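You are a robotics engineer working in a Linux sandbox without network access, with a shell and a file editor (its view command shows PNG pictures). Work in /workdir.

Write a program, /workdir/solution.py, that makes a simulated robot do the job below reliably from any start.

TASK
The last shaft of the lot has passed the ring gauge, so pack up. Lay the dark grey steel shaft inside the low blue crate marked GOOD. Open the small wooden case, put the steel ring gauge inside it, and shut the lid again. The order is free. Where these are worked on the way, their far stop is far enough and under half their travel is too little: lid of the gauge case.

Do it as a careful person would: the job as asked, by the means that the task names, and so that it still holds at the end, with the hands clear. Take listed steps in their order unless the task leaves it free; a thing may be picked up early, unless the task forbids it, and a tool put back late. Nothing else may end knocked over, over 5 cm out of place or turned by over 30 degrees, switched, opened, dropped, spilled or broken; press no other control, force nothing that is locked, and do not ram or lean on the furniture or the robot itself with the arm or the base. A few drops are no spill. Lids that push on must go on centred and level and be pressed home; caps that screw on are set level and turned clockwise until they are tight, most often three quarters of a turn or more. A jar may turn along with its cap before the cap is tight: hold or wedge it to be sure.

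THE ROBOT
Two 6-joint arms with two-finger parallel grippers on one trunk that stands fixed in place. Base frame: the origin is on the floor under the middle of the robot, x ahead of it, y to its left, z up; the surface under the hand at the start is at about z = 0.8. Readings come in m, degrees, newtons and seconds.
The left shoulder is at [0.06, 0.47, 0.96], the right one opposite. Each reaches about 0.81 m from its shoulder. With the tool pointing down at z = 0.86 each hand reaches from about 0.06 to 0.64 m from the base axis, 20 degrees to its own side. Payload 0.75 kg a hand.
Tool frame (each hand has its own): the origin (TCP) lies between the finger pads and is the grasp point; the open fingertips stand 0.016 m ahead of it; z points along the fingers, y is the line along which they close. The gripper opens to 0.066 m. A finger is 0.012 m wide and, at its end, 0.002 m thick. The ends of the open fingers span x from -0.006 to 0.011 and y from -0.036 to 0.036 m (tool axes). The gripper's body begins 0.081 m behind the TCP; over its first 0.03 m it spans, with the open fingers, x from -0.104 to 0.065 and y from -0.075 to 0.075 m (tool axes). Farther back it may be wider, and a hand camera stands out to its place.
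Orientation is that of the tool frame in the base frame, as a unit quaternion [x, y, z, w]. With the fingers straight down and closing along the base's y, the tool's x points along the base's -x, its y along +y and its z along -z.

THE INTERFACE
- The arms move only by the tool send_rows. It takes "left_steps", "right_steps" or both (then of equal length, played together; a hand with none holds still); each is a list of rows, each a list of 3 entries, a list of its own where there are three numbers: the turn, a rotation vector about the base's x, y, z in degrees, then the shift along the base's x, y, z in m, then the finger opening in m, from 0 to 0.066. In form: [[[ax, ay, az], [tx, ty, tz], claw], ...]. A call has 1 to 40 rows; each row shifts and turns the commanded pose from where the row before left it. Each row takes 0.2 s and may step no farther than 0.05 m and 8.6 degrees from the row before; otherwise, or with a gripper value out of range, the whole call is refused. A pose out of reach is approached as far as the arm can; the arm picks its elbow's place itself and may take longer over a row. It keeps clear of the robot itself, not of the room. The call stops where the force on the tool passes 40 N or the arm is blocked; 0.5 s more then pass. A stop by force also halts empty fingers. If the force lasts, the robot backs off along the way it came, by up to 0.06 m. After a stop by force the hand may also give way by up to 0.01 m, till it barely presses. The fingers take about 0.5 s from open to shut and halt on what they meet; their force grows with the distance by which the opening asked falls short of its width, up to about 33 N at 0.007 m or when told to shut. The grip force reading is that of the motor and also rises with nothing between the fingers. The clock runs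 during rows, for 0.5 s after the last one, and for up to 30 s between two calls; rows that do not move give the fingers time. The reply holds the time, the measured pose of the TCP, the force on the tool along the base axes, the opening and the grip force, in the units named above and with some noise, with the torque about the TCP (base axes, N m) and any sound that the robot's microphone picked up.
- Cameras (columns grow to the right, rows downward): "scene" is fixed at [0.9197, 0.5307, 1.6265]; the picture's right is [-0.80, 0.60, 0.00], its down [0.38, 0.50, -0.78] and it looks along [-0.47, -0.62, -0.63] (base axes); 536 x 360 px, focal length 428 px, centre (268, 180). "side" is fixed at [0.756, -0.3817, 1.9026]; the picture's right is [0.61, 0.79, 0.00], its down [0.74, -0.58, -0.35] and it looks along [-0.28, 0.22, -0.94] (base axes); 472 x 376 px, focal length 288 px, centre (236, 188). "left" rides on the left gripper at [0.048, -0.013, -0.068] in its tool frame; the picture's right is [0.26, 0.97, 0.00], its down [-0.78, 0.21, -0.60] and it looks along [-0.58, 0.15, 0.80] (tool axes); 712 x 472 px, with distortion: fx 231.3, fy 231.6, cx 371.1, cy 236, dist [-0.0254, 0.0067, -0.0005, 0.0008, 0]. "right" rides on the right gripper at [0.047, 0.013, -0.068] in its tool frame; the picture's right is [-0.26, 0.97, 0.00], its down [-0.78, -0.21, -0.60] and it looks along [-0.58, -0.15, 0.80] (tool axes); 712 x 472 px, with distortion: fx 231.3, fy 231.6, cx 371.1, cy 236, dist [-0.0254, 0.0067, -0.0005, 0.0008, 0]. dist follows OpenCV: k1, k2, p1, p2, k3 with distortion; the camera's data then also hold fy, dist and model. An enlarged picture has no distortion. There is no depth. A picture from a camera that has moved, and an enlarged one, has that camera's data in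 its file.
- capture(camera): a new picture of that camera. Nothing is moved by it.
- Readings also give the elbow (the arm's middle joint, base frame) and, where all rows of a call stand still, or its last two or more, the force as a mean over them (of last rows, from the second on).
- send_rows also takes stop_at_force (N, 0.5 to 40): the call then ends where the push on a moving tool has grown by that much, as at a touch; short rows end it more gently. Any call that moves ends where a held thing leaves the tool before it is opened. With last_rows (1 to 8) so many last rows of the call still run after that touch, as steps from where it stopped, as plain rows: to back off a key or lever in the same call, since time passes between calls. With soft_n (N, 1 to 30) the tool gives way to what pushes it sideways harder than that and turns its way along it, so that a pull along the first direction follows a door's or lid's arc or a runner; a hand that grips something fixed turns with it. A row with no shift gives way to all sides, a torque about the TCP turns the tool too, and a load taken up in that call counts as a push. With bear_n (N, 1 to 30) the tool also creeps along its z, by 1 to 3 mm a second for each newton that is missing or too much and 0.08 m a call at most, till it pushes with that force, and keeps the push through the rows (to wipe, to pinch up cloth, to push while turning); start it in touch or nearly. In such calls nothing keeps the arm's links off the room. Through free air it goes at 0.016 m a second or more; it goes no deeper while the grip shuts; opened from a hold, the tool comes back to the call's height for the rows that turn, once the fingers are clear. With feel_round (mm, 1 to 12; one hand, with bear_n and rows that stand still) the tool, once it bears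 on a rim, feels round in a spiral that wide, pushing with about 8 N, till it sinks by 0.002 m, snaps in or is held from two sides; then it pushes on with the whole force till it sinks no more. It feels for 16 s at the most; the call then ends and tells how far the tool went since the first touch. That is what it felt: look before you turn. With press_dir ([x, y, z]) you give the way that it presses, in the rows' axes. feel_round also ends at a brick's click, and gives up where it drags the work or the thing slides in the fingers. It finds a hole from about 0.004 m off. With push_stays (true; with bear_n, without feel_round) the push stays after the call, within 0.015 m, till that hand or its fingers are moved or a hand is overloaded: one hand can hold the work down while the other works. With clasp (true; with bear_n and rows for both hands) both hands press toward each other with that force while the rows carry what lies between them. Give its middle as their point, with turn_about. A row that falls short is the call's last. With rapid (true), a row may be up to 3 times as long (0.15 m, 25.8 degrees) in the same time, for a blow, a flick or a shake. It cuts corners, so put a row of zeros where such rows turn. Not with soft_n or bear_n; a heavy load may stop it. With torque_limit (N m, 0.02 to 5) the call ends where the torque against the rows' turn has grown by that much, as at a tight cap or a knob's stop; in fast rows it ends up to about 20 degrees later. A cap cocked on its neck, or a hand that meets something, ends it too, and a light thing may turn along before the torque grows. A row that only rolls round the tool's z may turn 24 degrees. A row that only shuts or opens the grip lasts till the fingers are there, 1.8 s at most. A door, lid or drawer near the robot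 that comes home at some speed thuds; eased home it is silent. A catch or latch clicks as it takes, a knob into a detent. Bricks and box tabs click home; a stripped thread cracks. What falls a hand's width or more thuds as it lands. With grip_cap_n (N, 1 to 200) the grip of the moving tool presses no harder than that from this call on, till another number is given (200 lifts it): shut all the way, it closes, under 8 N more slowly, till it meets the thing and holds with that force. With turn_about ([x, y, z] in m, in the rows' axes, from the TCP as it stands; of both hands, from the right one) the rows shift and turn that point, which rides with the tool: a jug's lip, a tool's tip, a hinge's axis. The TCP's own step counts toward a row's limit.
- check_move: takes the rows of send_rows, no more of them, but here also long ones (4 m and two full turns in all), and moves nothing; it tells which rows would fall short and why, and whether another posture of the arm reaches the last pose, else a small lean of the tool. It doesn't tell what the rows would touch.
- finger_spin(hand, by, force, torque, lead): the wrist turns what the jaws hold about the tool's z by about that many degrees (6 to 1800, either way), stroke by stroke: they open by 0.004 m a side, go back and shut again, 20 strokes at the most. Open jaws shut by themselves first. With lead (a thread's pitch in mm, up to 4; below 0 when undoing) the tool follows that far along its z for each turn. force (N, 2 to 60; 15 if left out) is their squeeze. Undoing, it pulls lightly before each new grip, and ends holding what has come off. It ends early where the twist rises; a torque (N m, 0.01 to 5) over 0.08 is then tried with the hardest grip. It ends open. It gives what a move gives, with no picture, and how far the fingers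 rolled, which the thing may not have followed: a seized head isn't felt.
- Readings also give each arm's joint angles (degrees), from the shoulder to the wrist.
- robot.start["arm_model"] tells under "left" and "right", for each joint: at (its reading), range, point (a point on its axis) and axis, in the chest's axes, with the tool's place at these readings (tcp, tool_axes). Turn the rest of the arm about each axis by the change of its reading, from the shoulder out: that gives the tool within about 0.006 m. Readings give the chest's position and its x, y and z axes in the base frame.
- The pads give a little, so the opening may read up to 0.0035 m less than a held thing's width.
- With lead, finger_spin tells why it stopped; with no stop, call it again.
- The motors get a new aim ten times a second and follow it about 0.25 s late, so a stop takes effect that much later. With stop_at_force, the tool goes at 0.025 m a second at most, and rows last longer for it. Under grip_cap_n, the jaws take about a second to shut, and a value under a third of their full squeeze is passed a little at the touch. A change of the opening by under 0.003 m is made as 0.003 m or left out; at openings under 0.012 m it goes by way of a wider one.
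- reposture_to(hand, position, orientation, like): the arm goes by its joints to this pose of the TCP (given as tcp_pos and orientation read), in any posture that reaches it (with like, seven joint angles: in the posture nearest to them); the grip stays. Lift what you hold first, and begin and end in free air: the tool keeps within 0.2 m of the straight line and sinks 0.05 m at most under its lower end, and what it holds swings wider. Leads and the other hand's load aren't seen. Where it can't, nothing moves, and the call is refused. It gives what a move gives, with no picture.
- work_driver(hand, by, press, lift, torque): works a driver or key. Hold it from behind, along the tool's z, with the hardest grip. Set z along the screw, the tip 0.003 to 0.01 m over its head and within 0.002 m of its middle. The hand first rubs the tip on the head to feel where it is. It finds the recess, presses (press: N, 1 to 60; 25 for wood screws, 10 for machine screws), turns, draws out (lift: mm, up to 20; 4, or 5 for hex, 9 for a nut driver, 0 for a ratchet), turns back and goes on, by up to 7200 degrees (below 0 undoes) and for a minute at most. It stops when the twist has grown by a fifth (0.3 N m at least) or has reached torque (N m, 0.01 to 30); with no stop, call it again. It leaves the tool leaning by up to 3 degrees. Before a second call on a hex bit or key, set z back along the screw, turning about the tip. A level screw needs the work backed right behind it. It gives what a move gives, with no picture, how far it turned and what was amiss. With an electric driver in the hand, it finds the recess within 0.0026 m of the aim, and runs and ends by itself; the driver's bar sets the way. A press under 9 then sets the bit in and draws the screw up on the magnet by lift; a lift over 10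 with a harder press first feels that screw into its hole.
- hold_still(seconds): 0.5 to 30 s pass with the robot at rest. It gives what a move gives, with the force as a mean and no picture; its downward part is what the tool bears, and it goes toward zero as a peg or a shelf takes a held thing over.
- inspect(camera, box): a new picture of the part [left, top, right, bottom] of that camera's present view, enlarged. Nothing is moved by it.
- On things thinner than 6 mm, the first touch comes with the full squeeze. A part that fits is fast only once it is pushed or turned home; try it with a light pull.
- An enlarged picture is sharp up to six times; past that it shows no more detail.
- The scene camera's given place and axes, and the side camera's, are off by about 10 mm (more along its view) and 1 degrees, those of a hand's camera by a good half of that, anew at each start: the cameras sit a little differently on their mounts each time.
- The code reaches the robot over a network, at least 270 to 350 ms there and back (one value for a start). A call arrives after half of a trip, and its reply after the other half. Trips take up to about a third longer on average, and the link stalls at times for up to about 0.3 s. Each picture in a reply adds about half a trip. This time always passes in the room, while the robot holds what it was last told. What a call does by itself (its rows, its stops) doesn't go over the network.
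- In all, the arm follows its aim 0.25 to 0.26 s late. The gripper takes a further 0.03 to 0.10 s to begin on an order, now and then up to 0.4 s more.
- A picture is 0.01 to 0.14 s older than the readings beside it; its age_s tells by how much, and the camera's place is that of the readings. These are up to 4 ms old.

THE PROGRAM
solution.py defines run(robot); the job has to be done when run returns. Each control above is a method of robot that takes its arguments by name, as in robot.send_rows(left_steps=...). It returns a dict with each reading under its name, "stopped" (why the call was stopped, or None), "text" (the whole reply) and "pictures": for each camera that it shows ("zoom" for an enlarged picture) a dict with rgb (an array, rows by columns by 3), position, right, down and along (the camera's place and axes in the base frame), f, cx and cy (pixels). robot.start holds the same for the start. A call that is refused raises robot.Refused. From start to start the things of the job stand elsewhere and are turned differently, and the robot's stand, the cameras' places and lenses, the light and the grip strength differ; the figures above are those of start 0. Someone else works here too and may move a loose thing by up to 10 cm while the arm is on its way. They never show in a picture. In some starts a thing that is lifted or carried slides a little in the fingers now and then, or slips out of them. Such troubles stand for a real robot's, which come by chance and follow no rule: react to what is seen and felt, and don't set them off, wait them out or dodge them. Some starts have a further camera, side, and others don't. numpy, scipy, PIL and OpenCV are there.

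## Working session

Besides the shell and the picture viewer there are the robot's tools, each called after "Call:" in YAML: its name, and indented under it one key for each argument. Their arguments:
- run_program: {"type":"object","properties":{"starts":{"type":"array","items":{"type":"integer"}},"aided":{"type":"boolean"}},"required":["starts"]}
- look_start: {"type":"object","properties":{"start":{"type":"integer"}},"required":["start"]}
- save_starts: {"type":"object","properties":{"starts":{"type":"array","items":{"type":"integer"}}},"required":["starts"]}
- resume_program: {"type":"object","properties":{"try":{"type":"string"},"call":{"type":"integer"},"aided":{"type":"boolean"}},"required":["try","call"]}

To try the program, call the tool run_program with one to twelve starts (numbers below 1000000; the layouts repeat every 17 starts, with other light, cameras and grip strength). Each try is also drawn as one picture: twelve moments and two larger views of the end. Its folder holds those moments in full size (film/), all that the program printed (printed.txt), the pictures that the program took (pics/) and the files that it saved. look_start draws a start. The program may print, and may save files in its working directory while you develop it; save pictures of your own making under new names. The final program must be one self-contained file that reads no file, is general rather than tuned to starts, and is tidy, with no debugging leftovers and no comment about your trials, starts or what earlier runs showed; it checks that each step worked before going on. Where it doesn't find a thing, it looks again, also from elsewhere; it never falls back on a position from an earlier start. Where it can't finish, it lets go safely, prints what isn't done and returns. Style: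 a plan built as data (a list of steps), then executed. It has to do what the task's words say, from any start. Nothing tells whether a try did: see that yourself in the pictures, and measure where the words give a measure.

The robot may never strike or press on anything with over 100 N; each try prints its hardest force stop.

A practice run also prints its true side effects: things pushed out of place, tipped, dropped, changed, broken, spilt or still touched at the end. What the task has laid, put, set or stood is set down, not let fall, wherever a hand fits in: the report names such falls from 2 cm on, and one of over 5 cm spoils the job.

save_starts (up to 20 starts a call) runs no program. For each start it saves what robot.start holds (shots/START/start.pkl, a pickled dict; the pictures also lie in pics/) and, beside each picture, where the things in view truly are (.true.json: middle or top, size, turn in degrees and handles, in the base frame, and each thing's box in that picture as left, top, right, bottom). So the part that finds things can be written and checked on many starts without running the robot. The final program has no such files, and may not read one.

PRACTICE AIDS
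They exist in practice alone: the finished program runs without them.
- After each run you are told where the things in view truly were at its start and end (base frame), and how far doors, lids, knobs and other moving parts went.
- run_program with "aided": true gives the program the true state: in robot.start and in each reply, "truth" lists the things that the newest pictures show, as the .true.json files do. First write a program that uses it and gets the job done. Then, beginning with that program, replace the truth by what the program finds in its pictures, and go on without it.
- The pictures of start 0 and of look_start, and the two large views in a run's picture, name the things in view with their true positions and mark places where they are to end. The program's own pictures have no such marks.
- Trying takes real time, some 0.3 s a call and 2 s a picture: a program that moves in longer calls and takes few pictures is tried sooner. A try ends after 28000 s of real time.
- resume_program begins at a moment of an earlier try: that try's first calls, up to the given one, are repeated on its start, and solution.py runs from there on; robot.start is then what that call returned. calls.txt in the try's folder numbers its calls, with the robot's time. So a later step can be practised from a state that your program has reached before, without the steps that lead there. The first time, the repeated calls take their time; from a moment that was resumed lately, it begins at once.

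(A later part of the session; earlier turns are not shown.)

```bash
cd /workdir; cat dev/p/0_*.py dev/p/1_*.py dev/p/2_*.py
```

```text
"""Pack up the inspection bench: the shaft into the GOOD crate, the ring gauge into its case.

Things are found by their colour and measured by fitting their outlines in the hand cameras'
pictures. Each fit also refines an estimate of how far the arm truly is from its readings.
Poses are 4 x 4 matrices in the base frame; lengths are in metres, angles in radians.
"""
from contextlib import suppress
from dataclasses import dataclass
from functools import cache
from itertools import product
from typing import Callable

import cv2
import numpy as np
from scipy.ndimage import gaussian_filter1d, map_coordinates
from scipy.spatial.transform import Rotation

DEG = np.pi / 180
UP = np.array([0.0, 0.0, 1.0])
BENCH = 0.80                                # height of the bench
WORK_AREA = ((0.12, -0.60), (0.68, 0.55))   # the part of the bench that the hands can reach


class Trouble(Exception):
    """A step did not go as planned."""


class Missing(Trouble):
    """A thing is nowhere to be seen."""


# ---------------------------------------------------------------- geometry

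def frame(position=(0, 0, 0), turn=(0, 0, 0)):
    """A pose from a position and a rotation vector or matrix."""
    pose = np.eye(4)
    pose[:3, :3] = turn if np.ndim(turn) == 2 else cv2.Rodrigues(np.array(turn, float))[0]
    pose[:3, 3] = position
    return pose


def placed(pose, points):
    """Points given in a frame, in the frame's parent."""
    return np.asarray(points) @ pose[:3, :3].T + pose[:3, 3]


def local(pose, points):
    """Points given in a frame's parent, in the frame."""
    return (np.asarray(points) - pose[:3, 3]) @ pose[:3, :3]


def shifted(pose, change):
    """The pose shifted by change[:3] and turned about its own origin by change[3:]."""
    return frame(pose[:3, 3] + change[:3], frame(turn=change[3:])[:3, :3] @ pose[:3, :3])


def difference(goal, pose):
    """The change that takes pose to goal."""
    turn = Rotation.from_matrix(goal[:3, :3] @ pose[:3, :3].T).as_rotvec()
    return np.r_[goal[:3, 3] - pose[:3, 3], turn]


def wrapped(angle, period=2 * np.pi):
    return (angle + period / 2) % period - period / 2


def grid(*axes):
    """All combinations of the given values, one to a row."""
    return np.stack(np.meshgrid(*axes, indexing="ij"), -1).reshape(-1, len(axes)).astype(float)


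def box(low, high):
    return grid(*zip(low, high))


def circle(radius, count, height=0.0):
    angle = np.arange(count) * 2 * np.pi / count
    return np.c_[radius * np.cos(angle), radius * np.sin(angle), np.full(count, height)]


def box_edges(low, high, spacing=0.012):
    """Points along the twelve edges of a box."""
    points = []
    for axis in range(3):
        values = list(zip(low, high))
        count = int(np.ceil((high[axis] - low[axis]) / spacing)) + 1
        values[axis] = np.linspace(low[axis], high[axis], count)
        points.append(grid(*values))
    return np.unique(np.vstack(points), axis=0)


def clearance(points, obstacles):
    """The distance of each point from the nearest of some boxes (pose, low, high); < 0 inside."""
    least = np.ones(points.shape[:-1])
    for pose, low, high in obstacles:
        inner = local(pose, points)
        out = np.maximum(np.array(low) - inner, inner - np.array(high))
        least = np.minimum(least, np.linalg.norm(np.maximum(out, 0), axis=-1) + np.minimum(out.max(-1), 0))
    return least


# ---------------------------------------------------------------- the things on the bench
# A thing's state is (x, y, yaw, lid angle, rise, tilt); the last three are its posture. Its frame
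# lies under its middle, raised off the bench by the rise and with its x axis tilted up.

YAW, LID, RISE, TILT = range(2, 6)
SHAFT_LENGTH, SHAFT_RADIUS = 0.25, 0.005
RING_RADIUS, RING_HEIGHT = 0.016, 0.010
CRATE_OUTER, CRATE_INNER = (0.205, 0.150), (0.185, 0.130)   # half sizes
CRATE_FLOOR, CRATE_RIM = 0.014, 0.075
CASE_INNER, CASE_FLOOR = (0.037, 0.062), 0.006
CASE_BODY = ((-0.045, -0.07, 0.0), (0.045, 0.07, 0.02))     # x points from the hinge to the tab
CASE_LID = ((-0.045, -0.07, 0.02), (0.045, 0.07, 0.028))
CASE_TAB = ((0.045, -0.014, 0.022), (0.060, 0.014, 0.0245))
HINGE = np.array([-0.045, 0.0, 0.02])
LID_SHUT, LID_OPEN = 0.0, 104 * DEG
STAND_PLATE = ((-0.08, -0.11, 0.0), (0.08, 0.11, 0.022))
STAND_BLOCKS = ((-0.06, -0.09, 0.0), (0.065, 0.09, 0.11))
STAND_DIAL = ((-0.05, -0.035, 0.0), (0.065, 0.035, 0.175))


@dataclass(frozen=True, eq=False)
class Thing:
    name: str
    colour: str         # the kind of colour that marks it
    height: float
    marks: Callable     # lid angle -> points that show its colour, and groups of points beside it
    parts: Callable     # lid angle -> the corners of its convex parts
    solids: Callable    # lid angle -> boxes (pose, low, high) to keep clear of
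    slack: float        # how far its true outline may be from its parts
    yaws: np.ndarray    # the turns at which it is sought, from where it was
    cell: float         # the spacing at which it is sought
    sight: float        # how far back the hand stands to see all of it
    area: tuple = WORK_AREA
    skirt: float = -1.0         # below this height it mirrors the bench, and its outline is of no use
    play: tuple = (0, 0, 0)     # how unsure its posture is, once it has fallen or its lid was worked
    postures: tuple = ()        # those in which it is then sought, besides flat and shut


def stance(state):
    return frame((state[0], state[1], BENCH + state[RISE]), (0, 0, state[YAW])) @ frame(turn=(0, -state[TILT], 0))


def swing(angle):
    """How the lid's frame lies in the case's when it is open by this angle."""
    return frame(HINGE, (0, -angle, 0)) @ frame(-HINGE)


def sides(half_x, half_y, height):
    """Four rows of points along the sides of a rectangle."""
    xs, ys = np.linspace(-0.85, 0.85, 6) * half_x, np.linspace(-0.85, 0.85, 6) * half_y
    return ([grid([side * half_x], ys, [height]) for side in (-1, 1)]
            + [grid(xs, [side * half_y], [height]) for side in (-1, 1)])


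def fixed_boxes(*boxes):
    return lambda _: [(np.eye(4), low, high) for low, high in boxes]


def walls(outer, inner, height):
    (x, y), (inner_x, inner_y) = outer, inner
    return [((-x, -y, 0), (-inner_x, y, height)), ((inner_x, -y, 0), (x, y, height)),
            ((-x, -y, 0), (x, -inner_y, height)), ((-x, inner_y, 0), (x, y, height))]


def shaft_marks(_):
    along = np.linspace(-0.12, 0.12, 17)
    return grid(along, [0], [SHAFT_RADIUS]), [grid(along, [side * 0.013], [0]) for side in (-1, 1)]


def shaft_parts(_):
    ends = [circle(0.0048, 12, side * SHAFT_LENGTH / 2) for side in (-1, 1)]
    return [np.vstack(ends)[:, [2, 0, 1]] + SHAFT_RADIUS * UP]


def ring_marks(_):
    inside = np.vstack([circle(0.009, 8, RING_HEIGHT), circle(0.013, 12, RING_HEIGHT / 2)])
    return inside, [np.roll(circle(0.024, 24), 3 * k, 0)[:12] for k in range(8)]


def ring_parts(_):
    return [np.vstack([circle(RING_RADIUS, 48, height) for height in (0.0005, 0.0095)])]


def crate_marks(_):
    return np.vstack(sides(0.195, 0.14, CRATE_RIM) + sides(0.195, 0.14, 0.005)), sides(0.225, 0.17, 0)


def crate_parts(_, radius=0.015):
    x, y = np.array(CRATE_OUTER) - radius
    foot = grid((-x, x), (-y, y), [0.002])[:, None] + circle(radius - 0.003, 12)
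    rim = grid((-x, x), (-y, y), [CRATE_RIM])[:, None] + circle(radius, 12)
    return [np.reshape([foot, rim], (-1, 3))]


def case_marks(angle):
    inside = np.vstack(sides(0.04, 0.065, 0.002) + [placed(swing(angle), row) for row in sides(0.04, 0.065, 0.028)])
    around = sides(0.056, 0.081, 0)
    return inside, around if angle < 20 * DEG else around[1:2]


def case_parts(angle):
    return [box(*CASE_BODY), placed(swing(angle), box(*CASE_LID)), placed(swing(angle), box(*CASE_TAB))]


def case_solids(angle):
    body = [(np.eye(4), *wall) for wall in walls(CASE_BODY[1][:2], CASE_INNER, CASE_BODY[1][2])]
    return body + [(swing(angle), *CASE_LID), (swing(angle), *CASE_TAB)]


def stand_marks(_):
    return np.vstack(sides(0.072, 0.102, 0.02)), [np.vstack(sides(0.095, 0.125, 0))]


SHAFT = Thing("shaft", "steel", 2 * SHAFT_RADIUS, shaft_marks, shaft_parts,
              fixed_boxes(((-0.125, -0.005, 0), (0.125, 0.005, 0.01))),
              slack=0.0008, yaws=np.arange(-90, 90, 1.5) * DEG, cell=0.002, sight=0.17,
              play=(0, 0.03, 15 * DEG), postures=((0, CRATE_RIM, 0), (0, 0.05, 20 * DEG), (0, 0.05, -20 * DEG)))
RING = Thing("ring gauge", "steel", RING_HEIGHT, ring_marks, ring_parts,
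             fixed_boxes(((-0.015, -0.015, 0), (0.015, 0.015, 0.01))),
             slack=0.0005, yaws=np.zeros(1), cell=0.0015, sight=0.13, skirt=0.009, play=(0, 0.008, 0))
CRATE = Thing("crate", "blue", CRATE_RIM, crate_marks, crate_parts,
              fixed_boxes(*walls(CRATE_OUTER, CRATE_INNER, CRATE_RIM)),
              slack=0.003, yaws=np.arange(-45, 46, 3) * DEG, cell=0.005, sight=0.22,
              area=((0.5, -0.7), (1.0, 0.3)))
CASE = Thing("case", "wood", CASE_LID[1][2], case_marks, case_parts, case_solids,
             slack=0.0004, yaws=np.arange(-90, 90, 4) * DEG, cell=0.003, sight=0.16,
             play=(8 * DEG, 0, 0), postures=((LID_OPEN, 0, 0),))
STAND = Thing("dial stand", "grey", STAND_PLATE[1][2], stand_marks, lambda _: [box(*STAND_PLATE)],
              fixed_boxes(STAND_PLATE, STAND_BLOCKS, STAND_DIAL),
              slack=0.003, yaws=np.arange(-10, 11, 5) * DEG, cell=0.004, sight=0.2,
              area=((0.5, -0.3), (0.8, 0.4)))
THINGS = (SHAFT, RING, CASE, CRATE, STAND)
INSIDES = {CRATE: (CRATE_INNER, CRATE_FLOOR), CASE: (CASE_INNER, CASE_FLOOR)}

cat: 'dev/p/0_*.py': No such file or directory
```

```bash
cd /workdir; cat dev/p/3_view.py
```

```text
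# ---------------------------------------------------------------- pictures
# A hand's frame is the tool frame moved to the middle of the fingertips.

TIPS = frame((0.003, 0.0, 0.016))


def finger_outline(opening, side, length=0.02):
    """The corners of a fingertip's outline as its hand's camera sees it, in the hand's frame."""
    half, end = opening / 2, -0.003
    corners = np.array([[0.005 + 0.198 * length, half + 0.002 + 0.436 * length, end - length],
                        [0.005, half + 0.002, end], [0.005, half, end], [-0.005, half, end],
                        [-0.005 - 0.358 * length, half + 0.098 * length, end - length]])
    return corners * (1, side, 1)


def sample(image, pixels, outside=0.0):
    return map_coordinates(image, [pixels[..., 1], pixels[..., 0]], order=1, cval=outside)


def ramp(value, zero, one):
    return np.clip((value - zero) / (one - zero), 0, 1)


def camera_pose(picture):
    axes = np.array([picture["right"], picture["down"], picture["along"]]).T
    return frame(picture["position"], Rotation.from_matrix(axes).as_matrix())


class View:
    """A picture and the pose of its camera."""

    def __init__(self, picture, camera):
        self.lens, self.camera = picture, camera
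        self.rgb = cv2.GaussianBlur(picture["rgb"].astype(np.float32), (0, 0), 0.6)
        self.clear = np.ones(self.rgb.shape[:2], np.float32)

    def pixels(self, points, camera=None):
        return self.project(local(self.camera if camera is None else camera, points))

    def project(self, points):
        """The pixels of points given in the camera's frame."""
        x, y, z = np.moveaxis(points, -1, 0)
        x, y = (np.where(z > 1e-3, np.clip(v / np.maximum(z, 1e-3), -3, 3), 3) for v in (x, y))
        k1, k2, p1, p2, k3 = self.lens.get("dist", np.zeros(5))
        r = x * x + y * y
        scale = 1 + r * (k1 + r * (k2 + r * k3))
        u = x * scale + 2 * p1 * x * y + p2 * (r + 2 * x * x)
        v = y * scale + p1 * (r + 2 * y * y) + 2 * p2 * x * y
        return np.stack([u * self.lens["f"] + self.lens["cx"] - 0.5,
                         v * self.lens.get("fy", self.lens["f"]) + self.lens["cy"] - 0.5], -1)

    def hide(self, outline):
        """Take no notice of a convex patch of the picture."""
        hull = cv2.convexHull(outline.round().astype(np.int32))
        cv2.fillPoly(self.clear, [hull], 0)
        cv2.polylines(self.clear, [hull], True, 0, 9)

    def hide_fingers(self, hand, opening):
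        for side in (-1, 1):
            outline = self.pixels(placed(hand, finger_outline(opening, side)))
            outline[0] += 30 * (outline[0] - outline[1])
            outline[4] += 30 * (outline[4] - outline[3])
            self.hide(outline)

    def evidence(self, colour):
        """For each pixel, from 0 to 1, how well it has this kind of colour."""
        red, green, blue = np.moveaxis(self.rgb, -1, 0)
        greenness = (green - red) / (np.maximum(green, red) + 10)
        on_bench = (greenness > 0.15) & (green > blue + 3)
        bench = np.median(greenness[on_bench]) if on_bench.mean() > 0.02 else 0.4
        is_blue = ramp(blue - red, 42, 75) * ramp(blue - green, -20, -4)
        glare = 0.12 * ramp(red, 240, 252)
        is_wood = (ramp(glare - greenness, 0.03, 0.12) * ramp((green - blue) / (green + 10), 0.02, 0.12)
                   * ramp(green / (red + 1), 0.3, 0.42) * ramp(blue / (green + 1), 0.15, 0.3))
        pale = ramp(greenness / bench, 0.8, 0.45) * ramp(greenness, -0.25, -0.12) * (1 - is_wood)
        return {"blue": is_blue, "wood": is_wood, "steel": pale, "grey": pale * (1 - is_blue)}[colour]

    def contrast(self, colour):
        """A picture that is darker on a thing of this colour than around it."""
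        if colour == "blue":
            return -60 * self.evidence(colour)
        greenness = self.rgb[..., 1] - self.rgb[..., 0]
        return greenness if colour == "wood" else np.abs(greenness)

    def patch(self, corners):
        """The pixels that span a convex part, whose corners are given in the camera's frame."""
        points = np.linspace(corners[:, None], corners[None], 8).reshape(-1, 3)
        return self.project(points[points[:, 2] > 0.01])

    def explained(self, colour, parts):
        """How much of a colour in and around some convex parts, given in the camera's frame, lies in them."""
        outside = np.ones(self.clear.shape, np.uint8)
        for patch in filter(len, map(self.patch, parts)):
            cv2.fillPoly(outside, [cv2.convexHull(patch.round().astype(np.int32))], 0)
        away, weight = cv2.distanceTransform(outside, cv2.DIST_L2, 3), self.evidence(colour) * self.clear
        return weight[away < 4].sum() / (weight[away < 80].sum() + 1)

    def from_above(self, image, xs, ys, height, unknown):
        """The image as it falls on a grid of places at one height."""
        pixels = self.pixels(grid(xs, ys, [height]))
        seen = sample(self.clear, pixels)
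        values = seen * sample(image, pixels) + (1 - seen) * unknown
        return values.reshape(len(xs), len(ys)).astype(np.float32)


def search(view, thing, area, like):
    """How well a thing, lying like in some state, matches the picture at best in an area, and its state there."""
    cell, evidence, (inside, beside) = thing.cell, view.evidence(thing.colour), thing.marks(like[LID])
    pad = int(np.linalg.norm(np.vstack([inside, *beside])[:, :2], axis=1).max() / cell) + 2
    counts = [int((high - low) / cell) + 1 for low, high in zip(*area)]
    xs, ys = (low + cell * np.arange(-pad, count + pad) for low, count in zip(area[0], counts))
    layers = {}

    def mean_at(points, yaw):
        total = np.zeros(counts, np.float32)
        for x, y, height in placed(stance(np.r_[0, 0, yaw, like[LID:]]), points):
            height = round(height, 3)
            if height not in layers:
                layers[height] = view.from_above(evidence, xs, ys, height, 0.35)
            i, j = pad + round(x / cell), pad + round(y / cell)
            total += layers[height][i:i + counts[0], j:j + counts[1]]
        return total / len(points)

    best = (-1.0, None)
    for yaw in like[YAW] + thing.yaws:
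        around = [np.minimum(mean_at(group, yaw), mean_at(group + thing.height * UP, yaw)) for group in beside]
        scores = mean_at(inside, yaw) - (np.max(around, 0) + np.mean(around, 0)) / 2
        scores = cv2.GaussianBlur(scores, (0, 0), 0.6)
        i, j = np.unravel_index(np.argmax(scores), counts)
        if scores[i, j] > best[0]:
            best = (float(scores[i, j]), np.r_[xs[pad + i], ys[pad + j], yaw, like[LID:]])
    return best


def flattened(rays):
    """A projection that shows all of some rays: it looks along the axis of a narrow cone round them."""
    units, axis = rays / np.linalg.norm(rays, axis=1)[:, None], -UP
    for step in range(2, 30):
        axis = axis + (units[np.argmin(units @ axis)] - axis) / step
    axes = np.linalg.svd(axis[None])[2]
    return lambda rays: (rays @ axes[1:].T / np.maximum(np.abs(rays @ axes[:1].T), 1e-3)).astype(np.float32)


def silhouette(parts, eye):
    """Points spread evenly over the outline of convex parts, as seen from an eye. For each point it
    gives itself, one a little farther along and one inside its part, as weights of the corners."""
    rays, firsts = np.vstack(parts) - eye, np.cumsum([0] + [len(part) for part in parts])
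    flat, corner, lengths, rows = flattened(rays), np.eye(len(rays)), np.linalg.norm(rays, axis=1), []
    hulls = [first + cv2.convexHull(flat(part - eye), returnPoints=False)[:, 0] for first, part in zip(firsts, parts)]
    for hull, first, last in zip(hulls, firsts, firsts[1:]):
        others = [flat(rays[other]) for other in hulls if other is not hull]
        for a, b in zip(hull, np.roll(hull, 1)):
            angle = np.arccos(min(rays[a] @ rays[b] / (lengths[a] * lengths[b]), 1 - 1e-9))
            count = int(angle / 0.018) + 1
            sines = np.sin(angle * (np.arange(count) + 0.5) / count)
            for share in lengths[a] * sines / (lengths[a] * sines + lengths[b] * sines[::-1]):
                along = corner[b] - corner[a]
                point = corner[a] + share * along
                spot = flat(point @ rays).tolist()
                if all(cv2.pointPolygonTest(other, spot, True) < -0.004 for other in others):
                    rows.append((point, point + 0.02 * along, point + 0.02 * (corner[first:last].mean(0) - point)))
    return np.swapaxes(rows, 0, 1)


def find_edges(view, contrast, pixels, widths):
    """The strongest rise of contrast across an outline, within some width of each of its points.

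    Returns the edges' places, the outward normals, which points are in view and which of
    those have an edge."""
    spots, ahead, inner = pixels
    normals = (ahead - spots)[:, ::-1] * (1, -1)
    normals *= (np.sign(((spots - inner) * normals).sum(1)) / (np.linalg.norm(normals, axis=1) + 1e-9))[:, None]
    steps = np.arange(-np.ceil(widths.max()) - 2, np.ceil(widths.max()) + 2.1, 0.5)
    line = spots[:, None] + steps[:, None] * normals[:, None]
    clear = sample(view.clear, line) > 0.99
    rise = 2 * gaussian_filter1d(sample(contrast, line), 2.0, axis=1, order=1, mode="nearest")
    rise *= cv2.erode(clear.astype(np.uint8), np.ones((1, 7), np.uint8))
    away = np.abs(steps) / widths[:, None]
    peak = np.argmax(np.where(away <= 1, rise * np.exp(-0.5 * away ** 2), -np.inf), axis=1)
    before, top, after = (rise[np.arange(len(peak)), peak + k] for k in (-1, 0, 1))
    offset = steps[peak] + np.clip(0.25 * (before - after) / np.minimum(before - 2 * top + after, -1e-6), -0.5, 0.5)
    in_view = clear[:, np.abs(steps) <= 2].all(1)
    return spots + offset[:, None] * normals, normals, in_view, in_view & (top > 2.5)


def slopes_of(function, values):
    here = function(values)
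    return np.stack([(function(values + 1e-5 * unit) - here) / 1e-5 for unit in np.eye(len(values))], -1)


def robust_fit(misses, values, prior, sigma):
    """Least squares with a Gaussian prior (mean, covariance), discounting large misses.

    Returns the values and their covariance."""
    mean, firmness = prior[0], np.linalg.inv(prior[1])
    for _ in range(3):
        miss, slopes = misses(values), slopes_of(misses, values)
        share = min(1.0, 25 / len(miss))    # neighbouring edge points err alike
        weights = share / sigma ** 2 / (1 + (miss / (2 * sigma)) ** 2) ** 2
        curvature = slopes.T @ (weights[:, None] * slopes) + firmness
        values = values - np.linalg.solve(curvature, slopes.T @ (weights * miss) + firmness @ (values - mean))
    return values, np.linalg.inv(curvature)


def fit_outline(view, contrast, outline, locate, prior, slack, widest=30):
    """Pull a modelled outline onto the picture's edges, searching less widely each round.

    outline(values) gives weights as silhouette does, locate(values, weights) their points in the
    camera's frame; the last value is how much wider than modelled the thing appears. Returns the
    values, their covariance, and the share of the visible outline that lies on edges."""
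    values, points = prior[0], outline(prior[0])[0]
    slopes = slopes_of(lambda trial: locate(trial, points), values)[:, :2]
    doubt = np.sqrt(np.median(((slopes @ prior[1]) * slopes).sum((1, 2))))
    for progress in np.linspace(0, 1, 6):
        weights = outline(values)
        points = locate(values, weights)
        scales = view.lens["f"] / np.linalg.norm(points[0], axis=1)
        sigmas = np.maximum(slack * scales, 0.4)
        widths = np.clip(2 * doubt * scales, 4, widest) ** (1 - progress) * np.maximum(1.5 * sigmas, 2) ** progress
        edges, normals, in_view, found = find_edges(view, contrast, view.project(points), widths)
        if found.sum() < 12:
            return *prior, 0.0

        def misses(trial, spots=weights[0][found], edges=edges[found], normals=normals[found], sigmas=sigmas[found]):
            return ((view.project(locate(trial, spots)) - edges) * normals).sum(1) + trial[-1] * sigmas

        values, covariance = robust_fit(misses, values, prior, np.maximum(sigmas, widths / 3)[found])
    return values, covariance, (np.abs(misses(values)) < 1 + sigmas[found]).sum() / in_view.sum()


def fit_mount(view, nominal, opening):
    """Where a hand's camera truly sits in the hand's frame, from the fingertips that it shows."""
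    rows = []
    for side in (-1, 1):
        corners = finger_outline(opening, side)
        for a, b, count in ((0, 1, 14), (2, 3, 8), (3, 4, 14)):
            along = corners[b] - corners[a]
            for point in corners[a] + np.linspace(0.1, 0.9, count)[:, None] * along:
                rows.append((point, point + 0.02 * along, point + 0.02 * (corners.mean(0) - point)))
    points, brightness = np.swapaxes(rows, 0, 1), view.rgb.max(2)
    normals = find_edges(view, brightness, view.pixels(points, nominal), np.full(len(rows), 2.0))[1]
    shifts = grid(*[np.arange(-0.016, 0.0161, 0.001)] * 2, np.arange(-0.016, 0.0161, 0.002))
    spots = view.pixels(points[0] - shifts[:, None], nominal)
    rises = sample(brightness, spots + 3 * normals) - sample(brightness, spots - 3 * normals)
    shift = shifts[np.argmax(np.clip(rises, -40, 40).sum(1))]
    prior = (np.r_[shift, np.zeros(4)], np.diag(np.square([0.005] * 3 + [0.4 * DEG] * 3 + [0.5])))
    values, _, share = fit_outline(
        view, brightness, lambda _: points,
        lambda trial, spots: local(shifted(nominal, trial[:6]), spots), prior, 0.0, widest=5)
    return shifted(nominal, values[:6]), share
```

```bash
cd /workdir; cat dev/p/4_arm.py
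```

```text
# ---------------------------------------------------------------- the estimate

class Belief:
    """One Gaussian estimate over several groups of values."""

    def __init__(self):
        self.slots, self.mean, self.covariance = {}, np.zeros(0), np.zeros((0, 0))

    def __contains__(self, key):
        return key in self.slots

    def __getitem__(self, key):
        return self.mean[self.slots[key]]

    def copy(self):
        other = Belief()
        other.slots, other.mean, other.covariance = dict(self.slots), self.mean.copy(), self.covariance.copy()
        return other

    def adopt(self, other):
        self.slots, self.mean, self.covariance = other.slots, other.mean, other.covariance

    def renew(self, key, mean, sigmas):
        """Replace all that was known of one group."""
        if key not in self.slots:
            self.slots[key] = len(self.mean) + np.arange(len(sigmas))
            self.mean, self.covariance = (np.pad(old, (0, len(sigmas))) for old in (self.mean, self.covariance))
        slot = self.slots[key]
        self.mean[slot] = mean
        self.covariance[slot] = self.covariance[:, slot] = 0
        self.covariance[slot, slot] = np.square(sigmas)

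    def loosen(self, key, sigmas):
        self.covariance[self.slots[key], self.slots[key]] += np.square(sigmas)

    def marginal(self, keys):
        slot = np.concatenate([self.slots[key] for key in keys])
        return self.mean[slot], self.covariance[np.ix_(slot, slot)]

    def absorb(self, keys, mean, covariance):
        """Take over a better estimate of some groups, and what follows from it for the others."""
        slot = np.concatenate([self.slots[key] for key in keys])
        old_mean, old_covariance = self.marginal(keys)
        gain = np.linalg.solve(old_covariance, self.covariance[slot]).T
        self.mean = self.mean + gain @ (mean - old_mean)
        self.covariance = self.covariance + gain @ (covariance - old_covariance) @ gain.T


# ---------------------------------------------------------------- the arms
# An aim is a hand's (x, y, z, yaw, roll, pitch). With no angles the fingers point down and close
# along y; pitch leans them ahead, about the line along which they close.

OPEN = 0.066
DOWN = np.diag([-1.0, 1.0, -1.0])
WRIST = 0.216           # from the fingertips back to the wrist's centre
REACH = 0.594           # from the shoulder to the wrist's centre, with a little to spare
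TWIST = 160 * DEG       # how far the hand can turn from the arm's plane
PLAY = np.radians([[-0.2, -2.0, -0.65, -0.1, -0.2, -0.3],   # by so much a command leads its joint, going
                   [0.2, 0.0, 0.2, 0.1, 0.2, 0.3]])         # one way and the other
STEADY_ERROR = [2 * DEG] * 6 + [0.003] * 3                  # of the joints' readings and the arm's base
DRIFT = np.array([0.08 * DEG] * 6 + [0.0003] * 3)           # how these may change from look to look
POSTURE_ERROR = [0.0012] * 3 + [0.4 * DEG] * 3              # what these leave of the hand's error
GRIPPER = np.vstack([box_edges(low, high) for low, high in (
    ((-0.042, -0.076, -0.116), (0.028, 0.076, -0.090)),     # rail
    ((0.028, -0.025, -0.116), (0.064, 0.025, -0.088)),      # hand camera
    ((-0.118, -0.027, -0.155), (-0.050, 0.027, -0.113)),    # bracket
    ((-0.035, -0.035, -0.250), (0.035, 0.035, -0.116)))])   # wrist


@dataclass(frozen=True)
class Grip:
    width: tuple    # the least and the greatest opening that tell that the thing is held
    gape: float     # the opening on the way to it
    release: float  # the opening that lets it go


GRIPS = {SHAFT: Grip((0.005, 0.013), 0.044, 0.024),
         RING: Grip((0.0285, 0.035), 0.056, 0.044),
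         CASE: Grip((0.024, 0.031), OPEN, 0.055)}


@dataclass(frozen=True)
class Load:
    thing: Thing
    hold: tuple         # the fingers' pitch against it, and how far ahead of its middle they are
    points: np.ndarray  # its outline in the hand's frame


def gripper_points(opening):
    """Points on the gripper's surface, in the hand's frame."""
    depth, ahead, outer, side = grid(np.arange(0, 0.09, 0.008), (0, 1), (0, 1), (-1, 1)).T
    x = np.where(ahead, np.maximum(-0.0055 - 0.38 * depth, -0.032), np.minimum(0.0055 + 0.28 * depth, 0.025))
    y = side * (opening / 2 + outer * np.minimum(0.002 + 0.43 * depth, 0.026))
    return np.vstack([GRIPPER, np.c_[x, y, -depth]])


def turn_at(aims):
    angles = np.reshape(aims, (-1, 6))[:, 3:] * (1, 1, -1)
    return (Rotation.from_euler("ZXY", angles).as_matrix() @ DOWN).reshape(np.shape(aims)[:-1] + (3, 3))


def carried(aims, points):
    """Where points of the hand's frame lie at each aim."""
    return np.asarray(points) @ np.swapaxes(turn_at(aims), -1, -2) + np.asarray(aims)[..., None, :3]


def backed(aims, distance, aside=0.0):
    """The aims drawn back along the fingers, and aside toward the hand's camera."""
    return np.concatenate([carried(aims, [(aside, 0, -distance)])[..., 0, :], aims[..., 3:]], -1)


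def lifted(aims, height):
    return aims + np.array([0, 0, height, 0, 0, 0])


def aims_on(state, aims):
    """Aims given in a thing's frame, in the base frame."""
    yaw, roll, pitch = np.moveaxis(aims[..., 3:], -1, 0)
    angles = np.stack([yaw + state[YAW], roll, pitch + state[TILT] * np.cos(yaw)], -1)
    return np.concatenate([placed(stance(state), aims[..., :3]), angles], -1)


class Arm:
    """One arm: where its hand truly is, and how to get it somewhere."""

    def __init__(self, robot, side, belief):
        self.robot, self.side, self.belief = robot, side, belief
        model = robot.start["arm_model"][side]
        chest = frame(robot.start["chest position"], np.transpose(robot.start["chest axes"]))
        self.turning = np.any(model["axis"], axis=1)
        self.axes = np.array(model["axis"])[self.turning] @ chest[:3, :3].T
        self.pivots = placed(chest, model["point"])[self.turning]
        self.zero = np.radians(model["at"])[self.turning]
        self.home = chest @ frame(model["tcp"], Rotation.from_matrix(np.transpose(model["tool_axes"])).as_matrix()) @ TIPS
        self.shoulder = self.pivots[1]
        self.errors = ((side, "steady"), (side, "posture"))
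        belief.renew(self.errors[0], 0, STEADY_ERROR)
        belief.renew(self.errors[1], 0, POSTURE_ERROR)
        self.read(robot.start)
        self.lead = PLAY.mean(0)
        self.claw, self.parked = OPEN, False
        self.load = None    # the thing that it holds
        self.stated_mount = self.mount = self.field = None

    def forward(self, joints):
        """The hand's pose at these joint angles, and how it changes with each."""
        motion, lines = np.eye(4), []
        for axis, pivot, angle in zip(self.axes, self.pivots, joints - self.zero):
            lines.append((motion[:3, :3] @ axis, placed(motion, pivot)))
            turn = cv2.Rodrigues(axis * angle)[0]
            motion = motion @ frame(pivot - turn @ pivot, turn)
        pose, (axes, pivots) = motion @ self.home, np.swapaxes(lines, 0, 1)
        return pose, np.vstack([np.cross(axes, pose[:3, 3] - pivots).T, axes.T])

    def inverse(self, goal, joints):
        for _ in range(5):
            pose, slopes = self.forward(joints)
            joints = joints + np.linalg.solve(slopes.T @ slopes + 1e-5 * np.eye(6), slopes.T @ difference(goal, pose))
        return joints

    def read(self, reply):
        tool = frame(reply[self.side + "_tcp_pos"], Rotation.from_quat(reply[self.side + "_orientation"]).as_matrix())
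        self.joints = self.inverse(tool @ TIPS, np.radians(reply[self.side + "_joint angles"])[self.turning])
        self.opening = reply[self.side + "_opening"]

    def hand(self, errors=None):
        """The hand's true pose, given the errors of the readings."""
        errors = self.belief.marginal(self.errors)[0] if errors is None else errors
        return shifted(self.forward(self.joints + errors[:6])[0], errors[9:15] + np.r_[errors[6:9], 0, 0, 0])

    def joints_for(self, aim, near):
        errors = self.belief.marginal(self.errors)[0]
        goal = shifted(frame(aim[:3], turn_at(aim)), -errors[9:15] - np.r_[errors[6:9], 0, 0, 0])
        return self.inverse(goal, near + errors[:6]) - errors[:6]

    def aim(self):
        hand = self.hand()
        return np.r_[hand[:3, 3], Rotation.from_matrix(hand[:3, :3] @ DOWN).as_euler("ZXY") * (1, 1, -1)]

    def posture(self, aims):
        """For each aim, the wrist's place from the shoulder, and the hand's turn from the arm's plane."""
        wrist = backed(aims, WRIST)[..., :3] - self.shoulder
        return wrist, wrapped(aims[..., 3] - np.arctan2(wrist[..., 1], wrist[..., 0]))

    def strain(self, aims):
        """How awkward each aim is for this arm; infinite where it is out of reach."""
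        wrist, twist = self.posture(aims)
        stretch = np.linalg.norm(wrist, axis=-1)
        cost = (np.hypot(aims[..., 4], aims[..., 5]) / (25 * DEG)) ** 2 + 5 * ramp(stretch, 0.54, REACH) ** 3
        return np.where((stretch < REACH) & (np.abs(twist) < TWIST), cost + 0.3 * (twist / TWIST) ** 2, np.inf)

    def way(self, *corners):
        """Short steps along straight lines from aim to aim, drawn in where they are out of reach."""
        corners = np.array(corners)
        wrist, twist = self.posture(corners)
        corners[:, 3] = np.arctan2(wrist[:, 1], wrist[:, 0]) + twist
        steps = []
        for start, end in zip(corners, corners[1:]):
            count = max(np.linalg.norm((end - start)[:3]) / 0.02, np.linalg.norm((end - start)[3:]) / (5 * DEG))
            steps.extend(np.linspace(start, end, int(count) + 2)[1:])
        steps = np.array(steps)
        wrist = self.posture(steps)[0]
        allowed = np.sqrt(np.maximum((REACH + 0.002) ** 2 - wrist[:, 2] ** 2, 0))
        steps[:, :2] -= wrist[:, :2] * np.maximum(1 - allowed / np.linalg.norm(wrist[:, :2], axis=1), 0)[:, None]
        return steps

    def tool(self, joints):
        return self.forward(joints)[0] @ np.linalg.inv(TIPS)

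    def rows_between(self, start, end):
        """The rows that change the commanded pose as much as the tool's between two postures."""
        change = difference(self.tool(end), self.tool(start))
        count = int(max(np.linalg.norm(change[:3]) / 0.045, np.linalg.norm(change[3:]) / (8 * DEG))) + 1
        return [[np.degrees(change[3:] / count).tolist(), (change[:3] / count).tolist(), self.claw]] * count

    def send(self, rows, **options):
        """Send rows and a last one that stands still; returns why the robot stopped, if it did."""
        rows = rows + [[[0, 0, 0], [0, 0, 0], self.claw]]
        for first in range(0, len(rows), 40):
            reply = self.robot.send_rows(**{self.side + "_steps": rows[first:first + 40]}, **options)
            self.read(reply)
            if reply["stopped"]:
                self.lead = np.zeros(6)
                return reply["stopped"]
        return None

    def follow(self, aims, **options):
        """Move through aims, leading each joint by its play; returns why the robot stopped, if it did."""
        joints, rows = self.joints, []
        for aim in self.way(self.aim(), *aims):
            ahead = self.joints_for(aim, joints)
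            lead = np.clip(self.lead + 15 * (ahead - joints), *PLAY)
            rows += self.rows_between(joints + self.lead, ahead + lead)
            joints, self.lead = ahead, lead
        self.parked = False
        stopped = self.send(rows, **options)
        if self.load and not self.holds(self.load.thing):
            raise Trouble(f"the {self.load.thing.name} slipped out of the fingers")
        return stopped

    def move(self, *aims, within=0.006):
        """Move through aims, and go on till the fingertips are near enough to the last one."""
        for _ in range(3):
            stopped = self.follow(aims)
            if stopped:
                raise Trouble(f"the {self.side} arm was stopped: {stopped}")
            aims = self.way(aims[-1], aims[-1])
            if np.linalg.norm((self.aim()[:3] - aims[-1, :3]) / within) < 1:
                break

    def grip(self, opening, force=200):
        """Take all strain off the joints, then set the fingers."""
        rows = self.rows_between(self.joints + self.lead, self.joints + PLAY.mean(0))
        self.lead, self.claw = PLAY.mean(0), opening
        self.send(rows, grip_cap_n=force)

    def holds(self, thing):
        return GRIPS[thing].width[0] < self.opening < GRIPS[thing].width[1]

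    def calibrate(self):
        """Find how the camera truly sits on the hand, at a place where the fingers stand out."""
        fits = []
        while len(fits) < 4 and not any(share > 0.9 for _, share in fits):
            if fits:
                self.move(self.aim() + (0.03, 0, 0.02, 0, 0, 8 * DEG), within=0.02)
            picture = self.robot.capture(camera=self.side)["pictures"][self.side]
            self.stated_mount = np.linalg.inv(self.forward(self.joints)[0]) @ camera_pose(picture)
            fits.append(fit_mount(View(picture, self.stated_mount), self.stated_mount, self.opening))
        self.mount = max(fits, key=lambda fit: fit[1])[0]
        print("  mount", self.side, [round(fit[1], 2) for fit in fits])  #DEV
        self.field = View(picture, self.mount)
        self.field.hide_fingers(np.eye(4), OPEN)

    def unseen(self, aims, points):
        """For each aim, the share of some points that are out of the picture or behind the fingers."""
        in_hand = (points - aims[:, None, :3]) @ turn_at(aims)
        clear = cv2.erode(np.pad(self.field.clear[1:-1, 1:-1], 1), np.ones((41, 41), np.uint8))
        return 1 - sample(clear, self.field.pixels(in_hand)).mean(1)

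    def view(self):
        picture = self.robot.capture(camera=self.side)["pictures"][self.side]
        self.joints = self.inverse(camera_pose(picture) @ np.linalg.inv(self.stated_mount), self.joints)
        view = View(picture, self.hand() @ self.mount)
        view.hide_fingers(self.hand(), self.opening)
        if self.load:
            points = self.load.points[local(self.mount, self.load.points)[:, 2] > 0.01]
            view.hide(view.pixels(points, self.mount))
        return view
```

```bash
cd /workdir; sed -n 1,290p dev/p/5_job.py
```

```text
# ---------------------------------------------------------------- what is known of the bench

BENCH_SOLID = (np.eye(4), (-1, -2, 0), (2, 2, BENCH - 0.006))


class Scene:
    """Where the things are, as far as the cameras have shown."""

    def __init__(self):
        self.belief = Belief()
        self.seen = set()       # the pairs of an arm and a thing that its camera has measured
        self.unsettled = set()  # the things that have fallen, or whose lid has been worked

    def __contains__(self, thing):
        return thing in self.belief

    def __getitem__(self, thing):
        """A thing's state; all zeros if it is unknown, and for None, which stands for the bench."""
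        return self.belief[thing] if thing in self else np.zeros(6)

    def expect(self, thing, state, belief=None):
        """Note roughly where a thing is."""
        play = np.multiply(thing.play, thing in self.unsettled)
        (belief or self.belief).renew(thing, state, np.r_[0.03, 0.03, 0 if thing is RING else 0.2, play] + 1e-4)

    def doubt(self, arm):
        """Take the estimate of an arm less on trust."""
        self.belief.loosen(arm.errors[0], 6 * DRIFT)

    def holder_at(self, spot):
        for holder, (half_size, _) in INSIDES.items():
            if holder in self and (np.abs(local(stance(self[holder]), np.r_[spot[:2], 0])[:2]) < half_size).all():
                return holder
        return None

    def floor(self, thing, spot):
        """How far above the bench a thing rests at this spot."""
        holder = self.holder_at(spot) if thing in (SHAFT, RING) else None
        return INSIDES[holder][1] if holder else 0.0

    def obstacles(self, without=None, lid=None):
        boxes = [BENCH_SOLID]
        for thing in THINGS:
            if thing in self and thing is not without:
                solids = thing.solids(self[thing][LID] if lid is None else lid)
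                boxes += [(stance(self[thing]) @ pose, low, high) for pose, low, high in solids]
        return boxes

    def measure(self, arm, view, thing, guess=None):
        """Fit a thing's outline in a hand's view: where it is believed to be, or else near a guess.

        Returns the share of the outline that fits, and the belief that follows from the fit."""
        def corners(values):
            state = values[-7:-1]
            return [placed(stance(state), part) for part in thing.parts(state[LID])]

        def outline(values):
            weights = silhouette(corners(values), (arm.hand(values) @ arm.mount)[:3, 3])
            return weights[:, weights[0] @ np.vstack(thing.parts(0))[:, 2] > thing.skirt]

        def locate(values, weights):
            return local(arm.hand(values) @ arm.mount, weights @ np.vstack(corners(values)))

        belief, keys = self.belief.copy(), (*arm.errors, thing, "bias")
        belief.loosen(arm.errors[0], DRIFT)
        if guess is not None:
            self.expect(thing, guess, belief)
            if (arm, thing) in self.seen:   # either the thing has moved or the arm's estimate is off
                belief.loosen(arm.errors[0], 6 * DRIFT)
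        belief.renew(arm.errors[1], 0, POSTURE_ERROR)
        belief.renew("bias", 0, [1.0])
        values, covariance, share = fit_outline(
            view, view.contrast(thing.colour), outline, locate, belief.marginal(keys), thing.slack)
        belief.absorb(keys, values, covariance)
        if thing is CASE:
            share *= view.explained(thing.colour, [local(arm.hand(values) @ arm.mount, part) for part in corners(values)])
        self.report = dict(outline=view.project(locate(values, outline(values)[0])))  #DEV
        return share, belief

    def likely_states(self, thing, spot, in_doubt):
        """The states in which a thing may lie at a spot."""
        postures = [(LID_SHUT, self.floor(thing, spot), 0)]
        if thing in self.unsettled:
            postures = [self[thing][LID:]] + ([*postures, *thing.postures] if in_doubt else [])
        return [np.r_[spot[:2], self[thing][YAW], posture] for posture in postures]

    def guesses(self, view, thing, spot, in_doubt):
        """The states from which to fit a thing that is sought round a spot."""
        if thing in self:
            yield self[thing]
        for like in self.likely_states(thing, spot, in_doubt):
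            score, state = search(view, thing, (spot[:2] - 0.15, spot[:2] + 0.15), like)
            if score > 0.3:
                yield state

    def look(self, arm, thing, spot, in_doubt=False):
        """Seek a thing round a spot with a hand's camera and measure it; tells whether it is there."""
        view = arm.view()
        fits = [self.measure(arm, view, thing)] if (arm, thing) in self.seen else []
        if not fits or fits[0][0] < 0.85:
            fits += [self.measure(arm, view, thing, guess) for guess in self.guesses(view, thing, spot, in_doubt)]
        if thing is CASE and in_doubt:      # when it is shut, only its tab tells its front from its back
            fits += [self.measure(arm, view, thing, belief[thing] + (0, 0, np.pi, 0, 0, 0))
                     for share, belief in fits if share > 0.5 and belief[thing][LID] < 10 * DEG]
        best = max((share for share, _ in fits), default=0)
        if best < 0.65:
            return False
        self.belief.adopt(next(belief for share, belief in fits if share > best - 0.04))
        self.seen.add((arm, thing))
        return True

    def survey(self, views, thing):
        """The states in which the fixed cameras see a thing, the likeliest first."""
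        hits = [search(view, thing, thing.area, like)
                for view in views for like in self.likely_states(thing, thing.area[0], in_doubt=True)]
        return [state for score, state in sorted(hits, key=lambda hit: -hit[0]) if score > 0.35]


# ---------------------------------------------------------------- choosing the hand's aims

GRASP_HEIGHT = 0.005                        # the middle of the shaft and of the ring
PINCH = np.array([0.056, 0.0, 0.023])       # where the fingers pinch the tab, in the lid's frame
PITCHES = np.radians([0, 10, -10, 15, 20, -20, 25, 30, 35, 40, 45])
OFFSETS = (0, -0.02, 0.02, -0.04, 0.04)      # from the middle of a shaft that has fallen
RELAY_COST = 3.0


def cost_of(plan):
    return plan[0]


def choose(arm, options, opening, obstacles, extra=0.0):
    """The cost and the number of the best option; each is a list of aims that the hand has to take."""
    def crowding(aims, points):
        wanted = 0.003 - 0.25 * np.maximum(points[:, 2], -0.1)
        room = (clearance(carried(aims, points), obstacles) / wanted).min((-2, -1))
        return np.where(room > 0.2, 10 * np.maximum(1 - room, 0) ** 2, np.inf)

    points, costs, best = gripper_points(opening), arm.strain(options).max(1) + extra, (np.inf, 0)
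    if costs.min() < np.inf:
        cheapest = np.argsort(costs)[:min(4000, np.isfinite(costs).sum())]
        at_least = costs[cheapest] + crowding(options[cheapest, :1], points[::7])
        for bound, k in sorted(zip(at_least, cheapest))[:300]:
            if bound < best[0]:
                best = min(best, (costs[k] + crowding(options[k], points), k))
    return best


def held_at(middles, offset):
    """The aims of a hand that holds a thing so far ahead of its middle, which is at these aims."""
    aims = backed(middles, -GRASP_HEIGHT)
    aims[:, :2] += offset * np.c_[np.cos(aims[:, 3]), np.sin(aims[:, 3])]
    return aims


def choose_grasp(scene, arm, thing, hold):
    """The cost of taking the shaft or the ring with this hold, and the aim in its frame."""
    pitch, offset = hold
    yaws = (0, np.pi) if thing is SHAFT else np.arange(0, 360, 10) * DEG
    aims = held_at(grid([0], [0], [GRASP_HEIGHT], yaws, np.arange(-30, 31, 5) * DEG, [pitch]), offset)
    options = aims_on(scene[thing], np.stack([aims, backed(aims, 0.04), lifted(aims, 0.06)], 1))
    extra = 2 * np.abs(aims[:, 4]) / (5 * DEG) + (offset / 0.015) ** 2
    cost, k = choose(arm, options, GRIPS[thing].gape, scene.obstacles(without=thing), extra)
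    return cost, aims[k]


def berths_in_crate(pitch):
    aims = grid(np.arange(-0.06, 0.02, 0.005), np.arange(-0.06, 0.061, 0.01), [CRATE_FLOOR + GRASP_HEIGHT],
                np.arange(-55, 56, 5) * DEG, np.arange(-30, 31, 5) * DEG, [pitch])
    ends = np.abs(aims[:, :2]) + SHAFT_LENGTH / 2 * np.abs([np.cos(aims[:, 3]), np.sin(aims[:, 3])]).T
    fits = (CRATE_INNER - ends).min(1) > 0.016
    spare = (CRATE_INNER - ends - (0.03, 0)).min(1)     # other shafts lie along an end wall
    extra = 3 * ramp(spare, 0.04, 0.015) ** 2 + 8 * ramp(spare, 0.015, -0.01) + (aims[:, 4] / (25 * DEG)) ** 2
    return aims[fits], extra[fits]


def berths_in_case(pitch):
    aims = grid((0.002, 0.008), (-0.02, 0, 0.02), [CASE_FLOOR + GRASP_HEIGHT], np.arange(0, 360, 15) * DEG,
                np.radians([-10, 0, 10]), pitch + np.radians([-10, 0, 10]))
    return aims, (aims[:, 1] / 0.04) ** 2 + (np.hypot(aims[:, 4], aims[:, 5] - pitch) / (10 * DEG)) ** 2


def berths_on_bench(scene, taker, thing, pitch):
    """Free places from which an arm can take the thing on."""
    aims = grid(np.arange(0.33, 0.46, 0.025), np.arange(-0.3, 0.301, 0.025), [GRASP_HEIGHT],
                np.arange(0, 360, 30) * DEG, [0], [0])
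    covered = carried(lifted(aims, BENCH), box_edges(*thing.solids(0)[0][1:], spacing=0.03))
    room = clearance(covered, scene.obstacles(without=thing)[1:]).min(1)
    away = np.linalg.norm(aims[:, :2] - taker.shoulder[:2], axis=1)
    aims[:, 5] = pitch
    return aims, 10 * ramp(room, 0.07, 0.02) + 4 * ramp(away, 0.45, 0.65) + 10 * ramp(covered[..., 0].min(1), 0.3, 0.27)


def choose_berth(scene, arm, thing, hold, holder, taker=None):
    """The cost of leaving a thing in a holder, or else on the bench for an arm to take, and the aim there."""
    pitch, offset = hold
    middles, extra = (berths_in_crate(pitch) if holder is CRATE else
                      berths_in_case(pitch) if holder is CASE else berths_on_bench(scene, taker or arm, thing, pitch))
    aims = held_at(middles, offset)
    options = aims_on(scene[holder], np.stack([aims, lifted(aims, 0.03), lifted(aims, 0.06)], 1))
    cost, k = choose(arm, options, GRIPS[thing].release, scene.obstacles(without=thing), extra)
    return cost, aims[k]


def choose_route(scene, arms, thing, holder):
    """The arm that takes a thing, its hold, and where it leaves it: in the holder, or on the bench for an arm."""
    @cache
    def berth(arm, hold, *place):
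        return choose_berth(scene, arm, thing, hold, *place)[0]

    onward, taker = min(((RELAY_COST + (pitch / (25 * DEG)) ** 2 + berth(arm, (pitch, 0), holder), arm)
                         for arm in arms for pitch in PITCHES), key=cost_of)
    routes = []
    for arm, hold in product(arms, product(PITCHES, OFFSETS if thing is SHAFT and thing in scene.unsettled else [0])):
        grasp = choose_grasp(scene, arm, thing, hold)[0]
        if grasp < np.inf:
            routes.append((grasp + berth(arm, hold, holder), arm, hold, (holder, None)))
            if onward < berth(arm, hold, holder):
                routes.append((grasp + onward + berth(arm, hold, None, taker), arm, hold, (None, taker)))
    cost, *route = min(routes, key=cost_of, default=[np.inf])
    if cost == np.inf:
        raise Trouble(f"the {thing.name} is out of reach")
    print("route %.1f" % cost, route[0].side, round(route[1][0] / DEG), route[1][1], route[2][0] and route[2][0].name)  #DEV
    return route


def choose_swing(scene, arms, goal):
    """The arm that swings the lid to an angle, and its aims in the case's frame.

    The fingers close on the tab's sides, so that it can turn between them as on a pivot. Where the
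    lid stands steep, the pivot's friction would drag the light case along and a push would tip it
    up: there the hand turns with the lid, and draws on it a little."""
    angles = np.linspace(scene[CASE][LID], goal, 9)
    arc = np.array([placed(swing(angle), PINCH) for angle in angles])
    arc[:, 2] += 0.002 * (ramp(angles, 30 * DEG, 50 * DEG) - ramp(angles[0], 30 * DEG, 50 * DEG) * (np.arange(9) == 0))
    ways = grid((0, np.pi), np.radians([-10, 0, 10]), np.arange(-30, 41, 5) * DEG, np.arange(0, 61, 10) * DEG)
    yaw, roll, last_lean, turn = ways.T[..., None]
    lean = last_lean - np.minimum(LID_OPEN - angles, turn)
    paths = backed(np.stack(np.broadcast_arrays(*arc.T, yaw, roll, lean * np.cos(yaw)), -1), -0.006)
    options = aims_on(scene[CASE], np.concatenate([paths[:, ::4], backed(paths[:, ::8], 0.03)], 1))
    obstacles, extra = scene.obstacles(lid=LID_SHUT), (roll / (5 * DEG)) ** 2 + 8 * ramp(turn, 60 * DEG, 0) ** 2
    cost, k, arm = min(((*choose(arm, options, GRIPS[CASE].release, obstacles, extra[:, 0]), arm) for arm in arms),
                       key=cost_of)
    print("swing %.1f" % cost, arm.side, np.degrees(ways[k]))  #DEV
    if cost == np.inf:
        raise Trouble("the lid is out of reach")
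    return arm, paths[k]


def choose_outlook(scene, arm, thing, state):
    """An aim from which the hand's camera sees a thing in this state, if there is one."""
    azimuth = np.arctan2(*(state[:2] - arm.shoulder[:2])[::-1])
    turns = grid(state[:1], state[1:2], [BENCH], azimuth + np.radians([0, -30, 30, -60, 60]), [0], np.arange(0, 60, 4) * DEG)
    steps = grid(thing.sight + np.array([0, 0.04]), (-0.02, 0.01, 0.04, 0.07, 0.14, 0.2))
    aims = np.vstack([backed(turns, *step) for step in steps])
    eyes, target = carried(aims, [arm.mount[:3, 3]]), placed(stance(state), thing.height * UP)
    sight_lines = target + np.linspace(0.15, 1, 20)[:, None] * (eyes - target)
    extra = (8 * ramp(clearance(sight_lines, scene.obstacles(without=thing)).min(1), 0.02, 0)
             + 8 * arm.unseen(aims, placed(stance(state), np.vstack(thing.parts(state[LID]))))
             + 20 * np.linalg.norm(eyes[:, 0] - target, axis=1))
    cost, k = choose(arm, aims[:, None], OPEN, scene.obstacles(without=arm.load and arm.load.thing), extra)
    return aims[k] if cost < np.inf else None


# ---------------------------------------------------------------- the job

class Job:
    def __init__(self, robot):
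        self.robot, self.scene = robot, Scene()
        self.arms = [Arm(robot, side, self.scene.belief) for side in ("left", "right")]
        self.destination = None     # of the thing that is being carried: its holder, or who takes it on

    # -------- moving

    def cross(self, arm, goal, within):
        """Go up, across and down, as low as clears everything."""
        start, obstacles = arm.aim(), self.scene.obstacles(without=arm.load and arm.load.thing)
        points = np.vstack([gripper_points(arm.claw)] + ([arm.load.points] if arm.load else []))
        for height in max(start[2], goal[2]) + np.arange(0, 0.25, 0.015):
            above = [lifted(aim, height - aim[2]) for aim in (start, goal)]
            if clearance(carried(arm.way(*above), points), obstacles).min() > 0.022:
                break
        arm.move(*above, goal, within=within)

    def park(self, arm):
        if not arm.parked:
            self.cross(arm, np.array([0.33, 0.9 * arm.shoulder[1], BENCH + 0.2, 0, 0, arm.load.hold[0] if arm.load else 0]), 0.03)
            arm.parked = True

    def travel(self, arm, goal, within=0.006):
```

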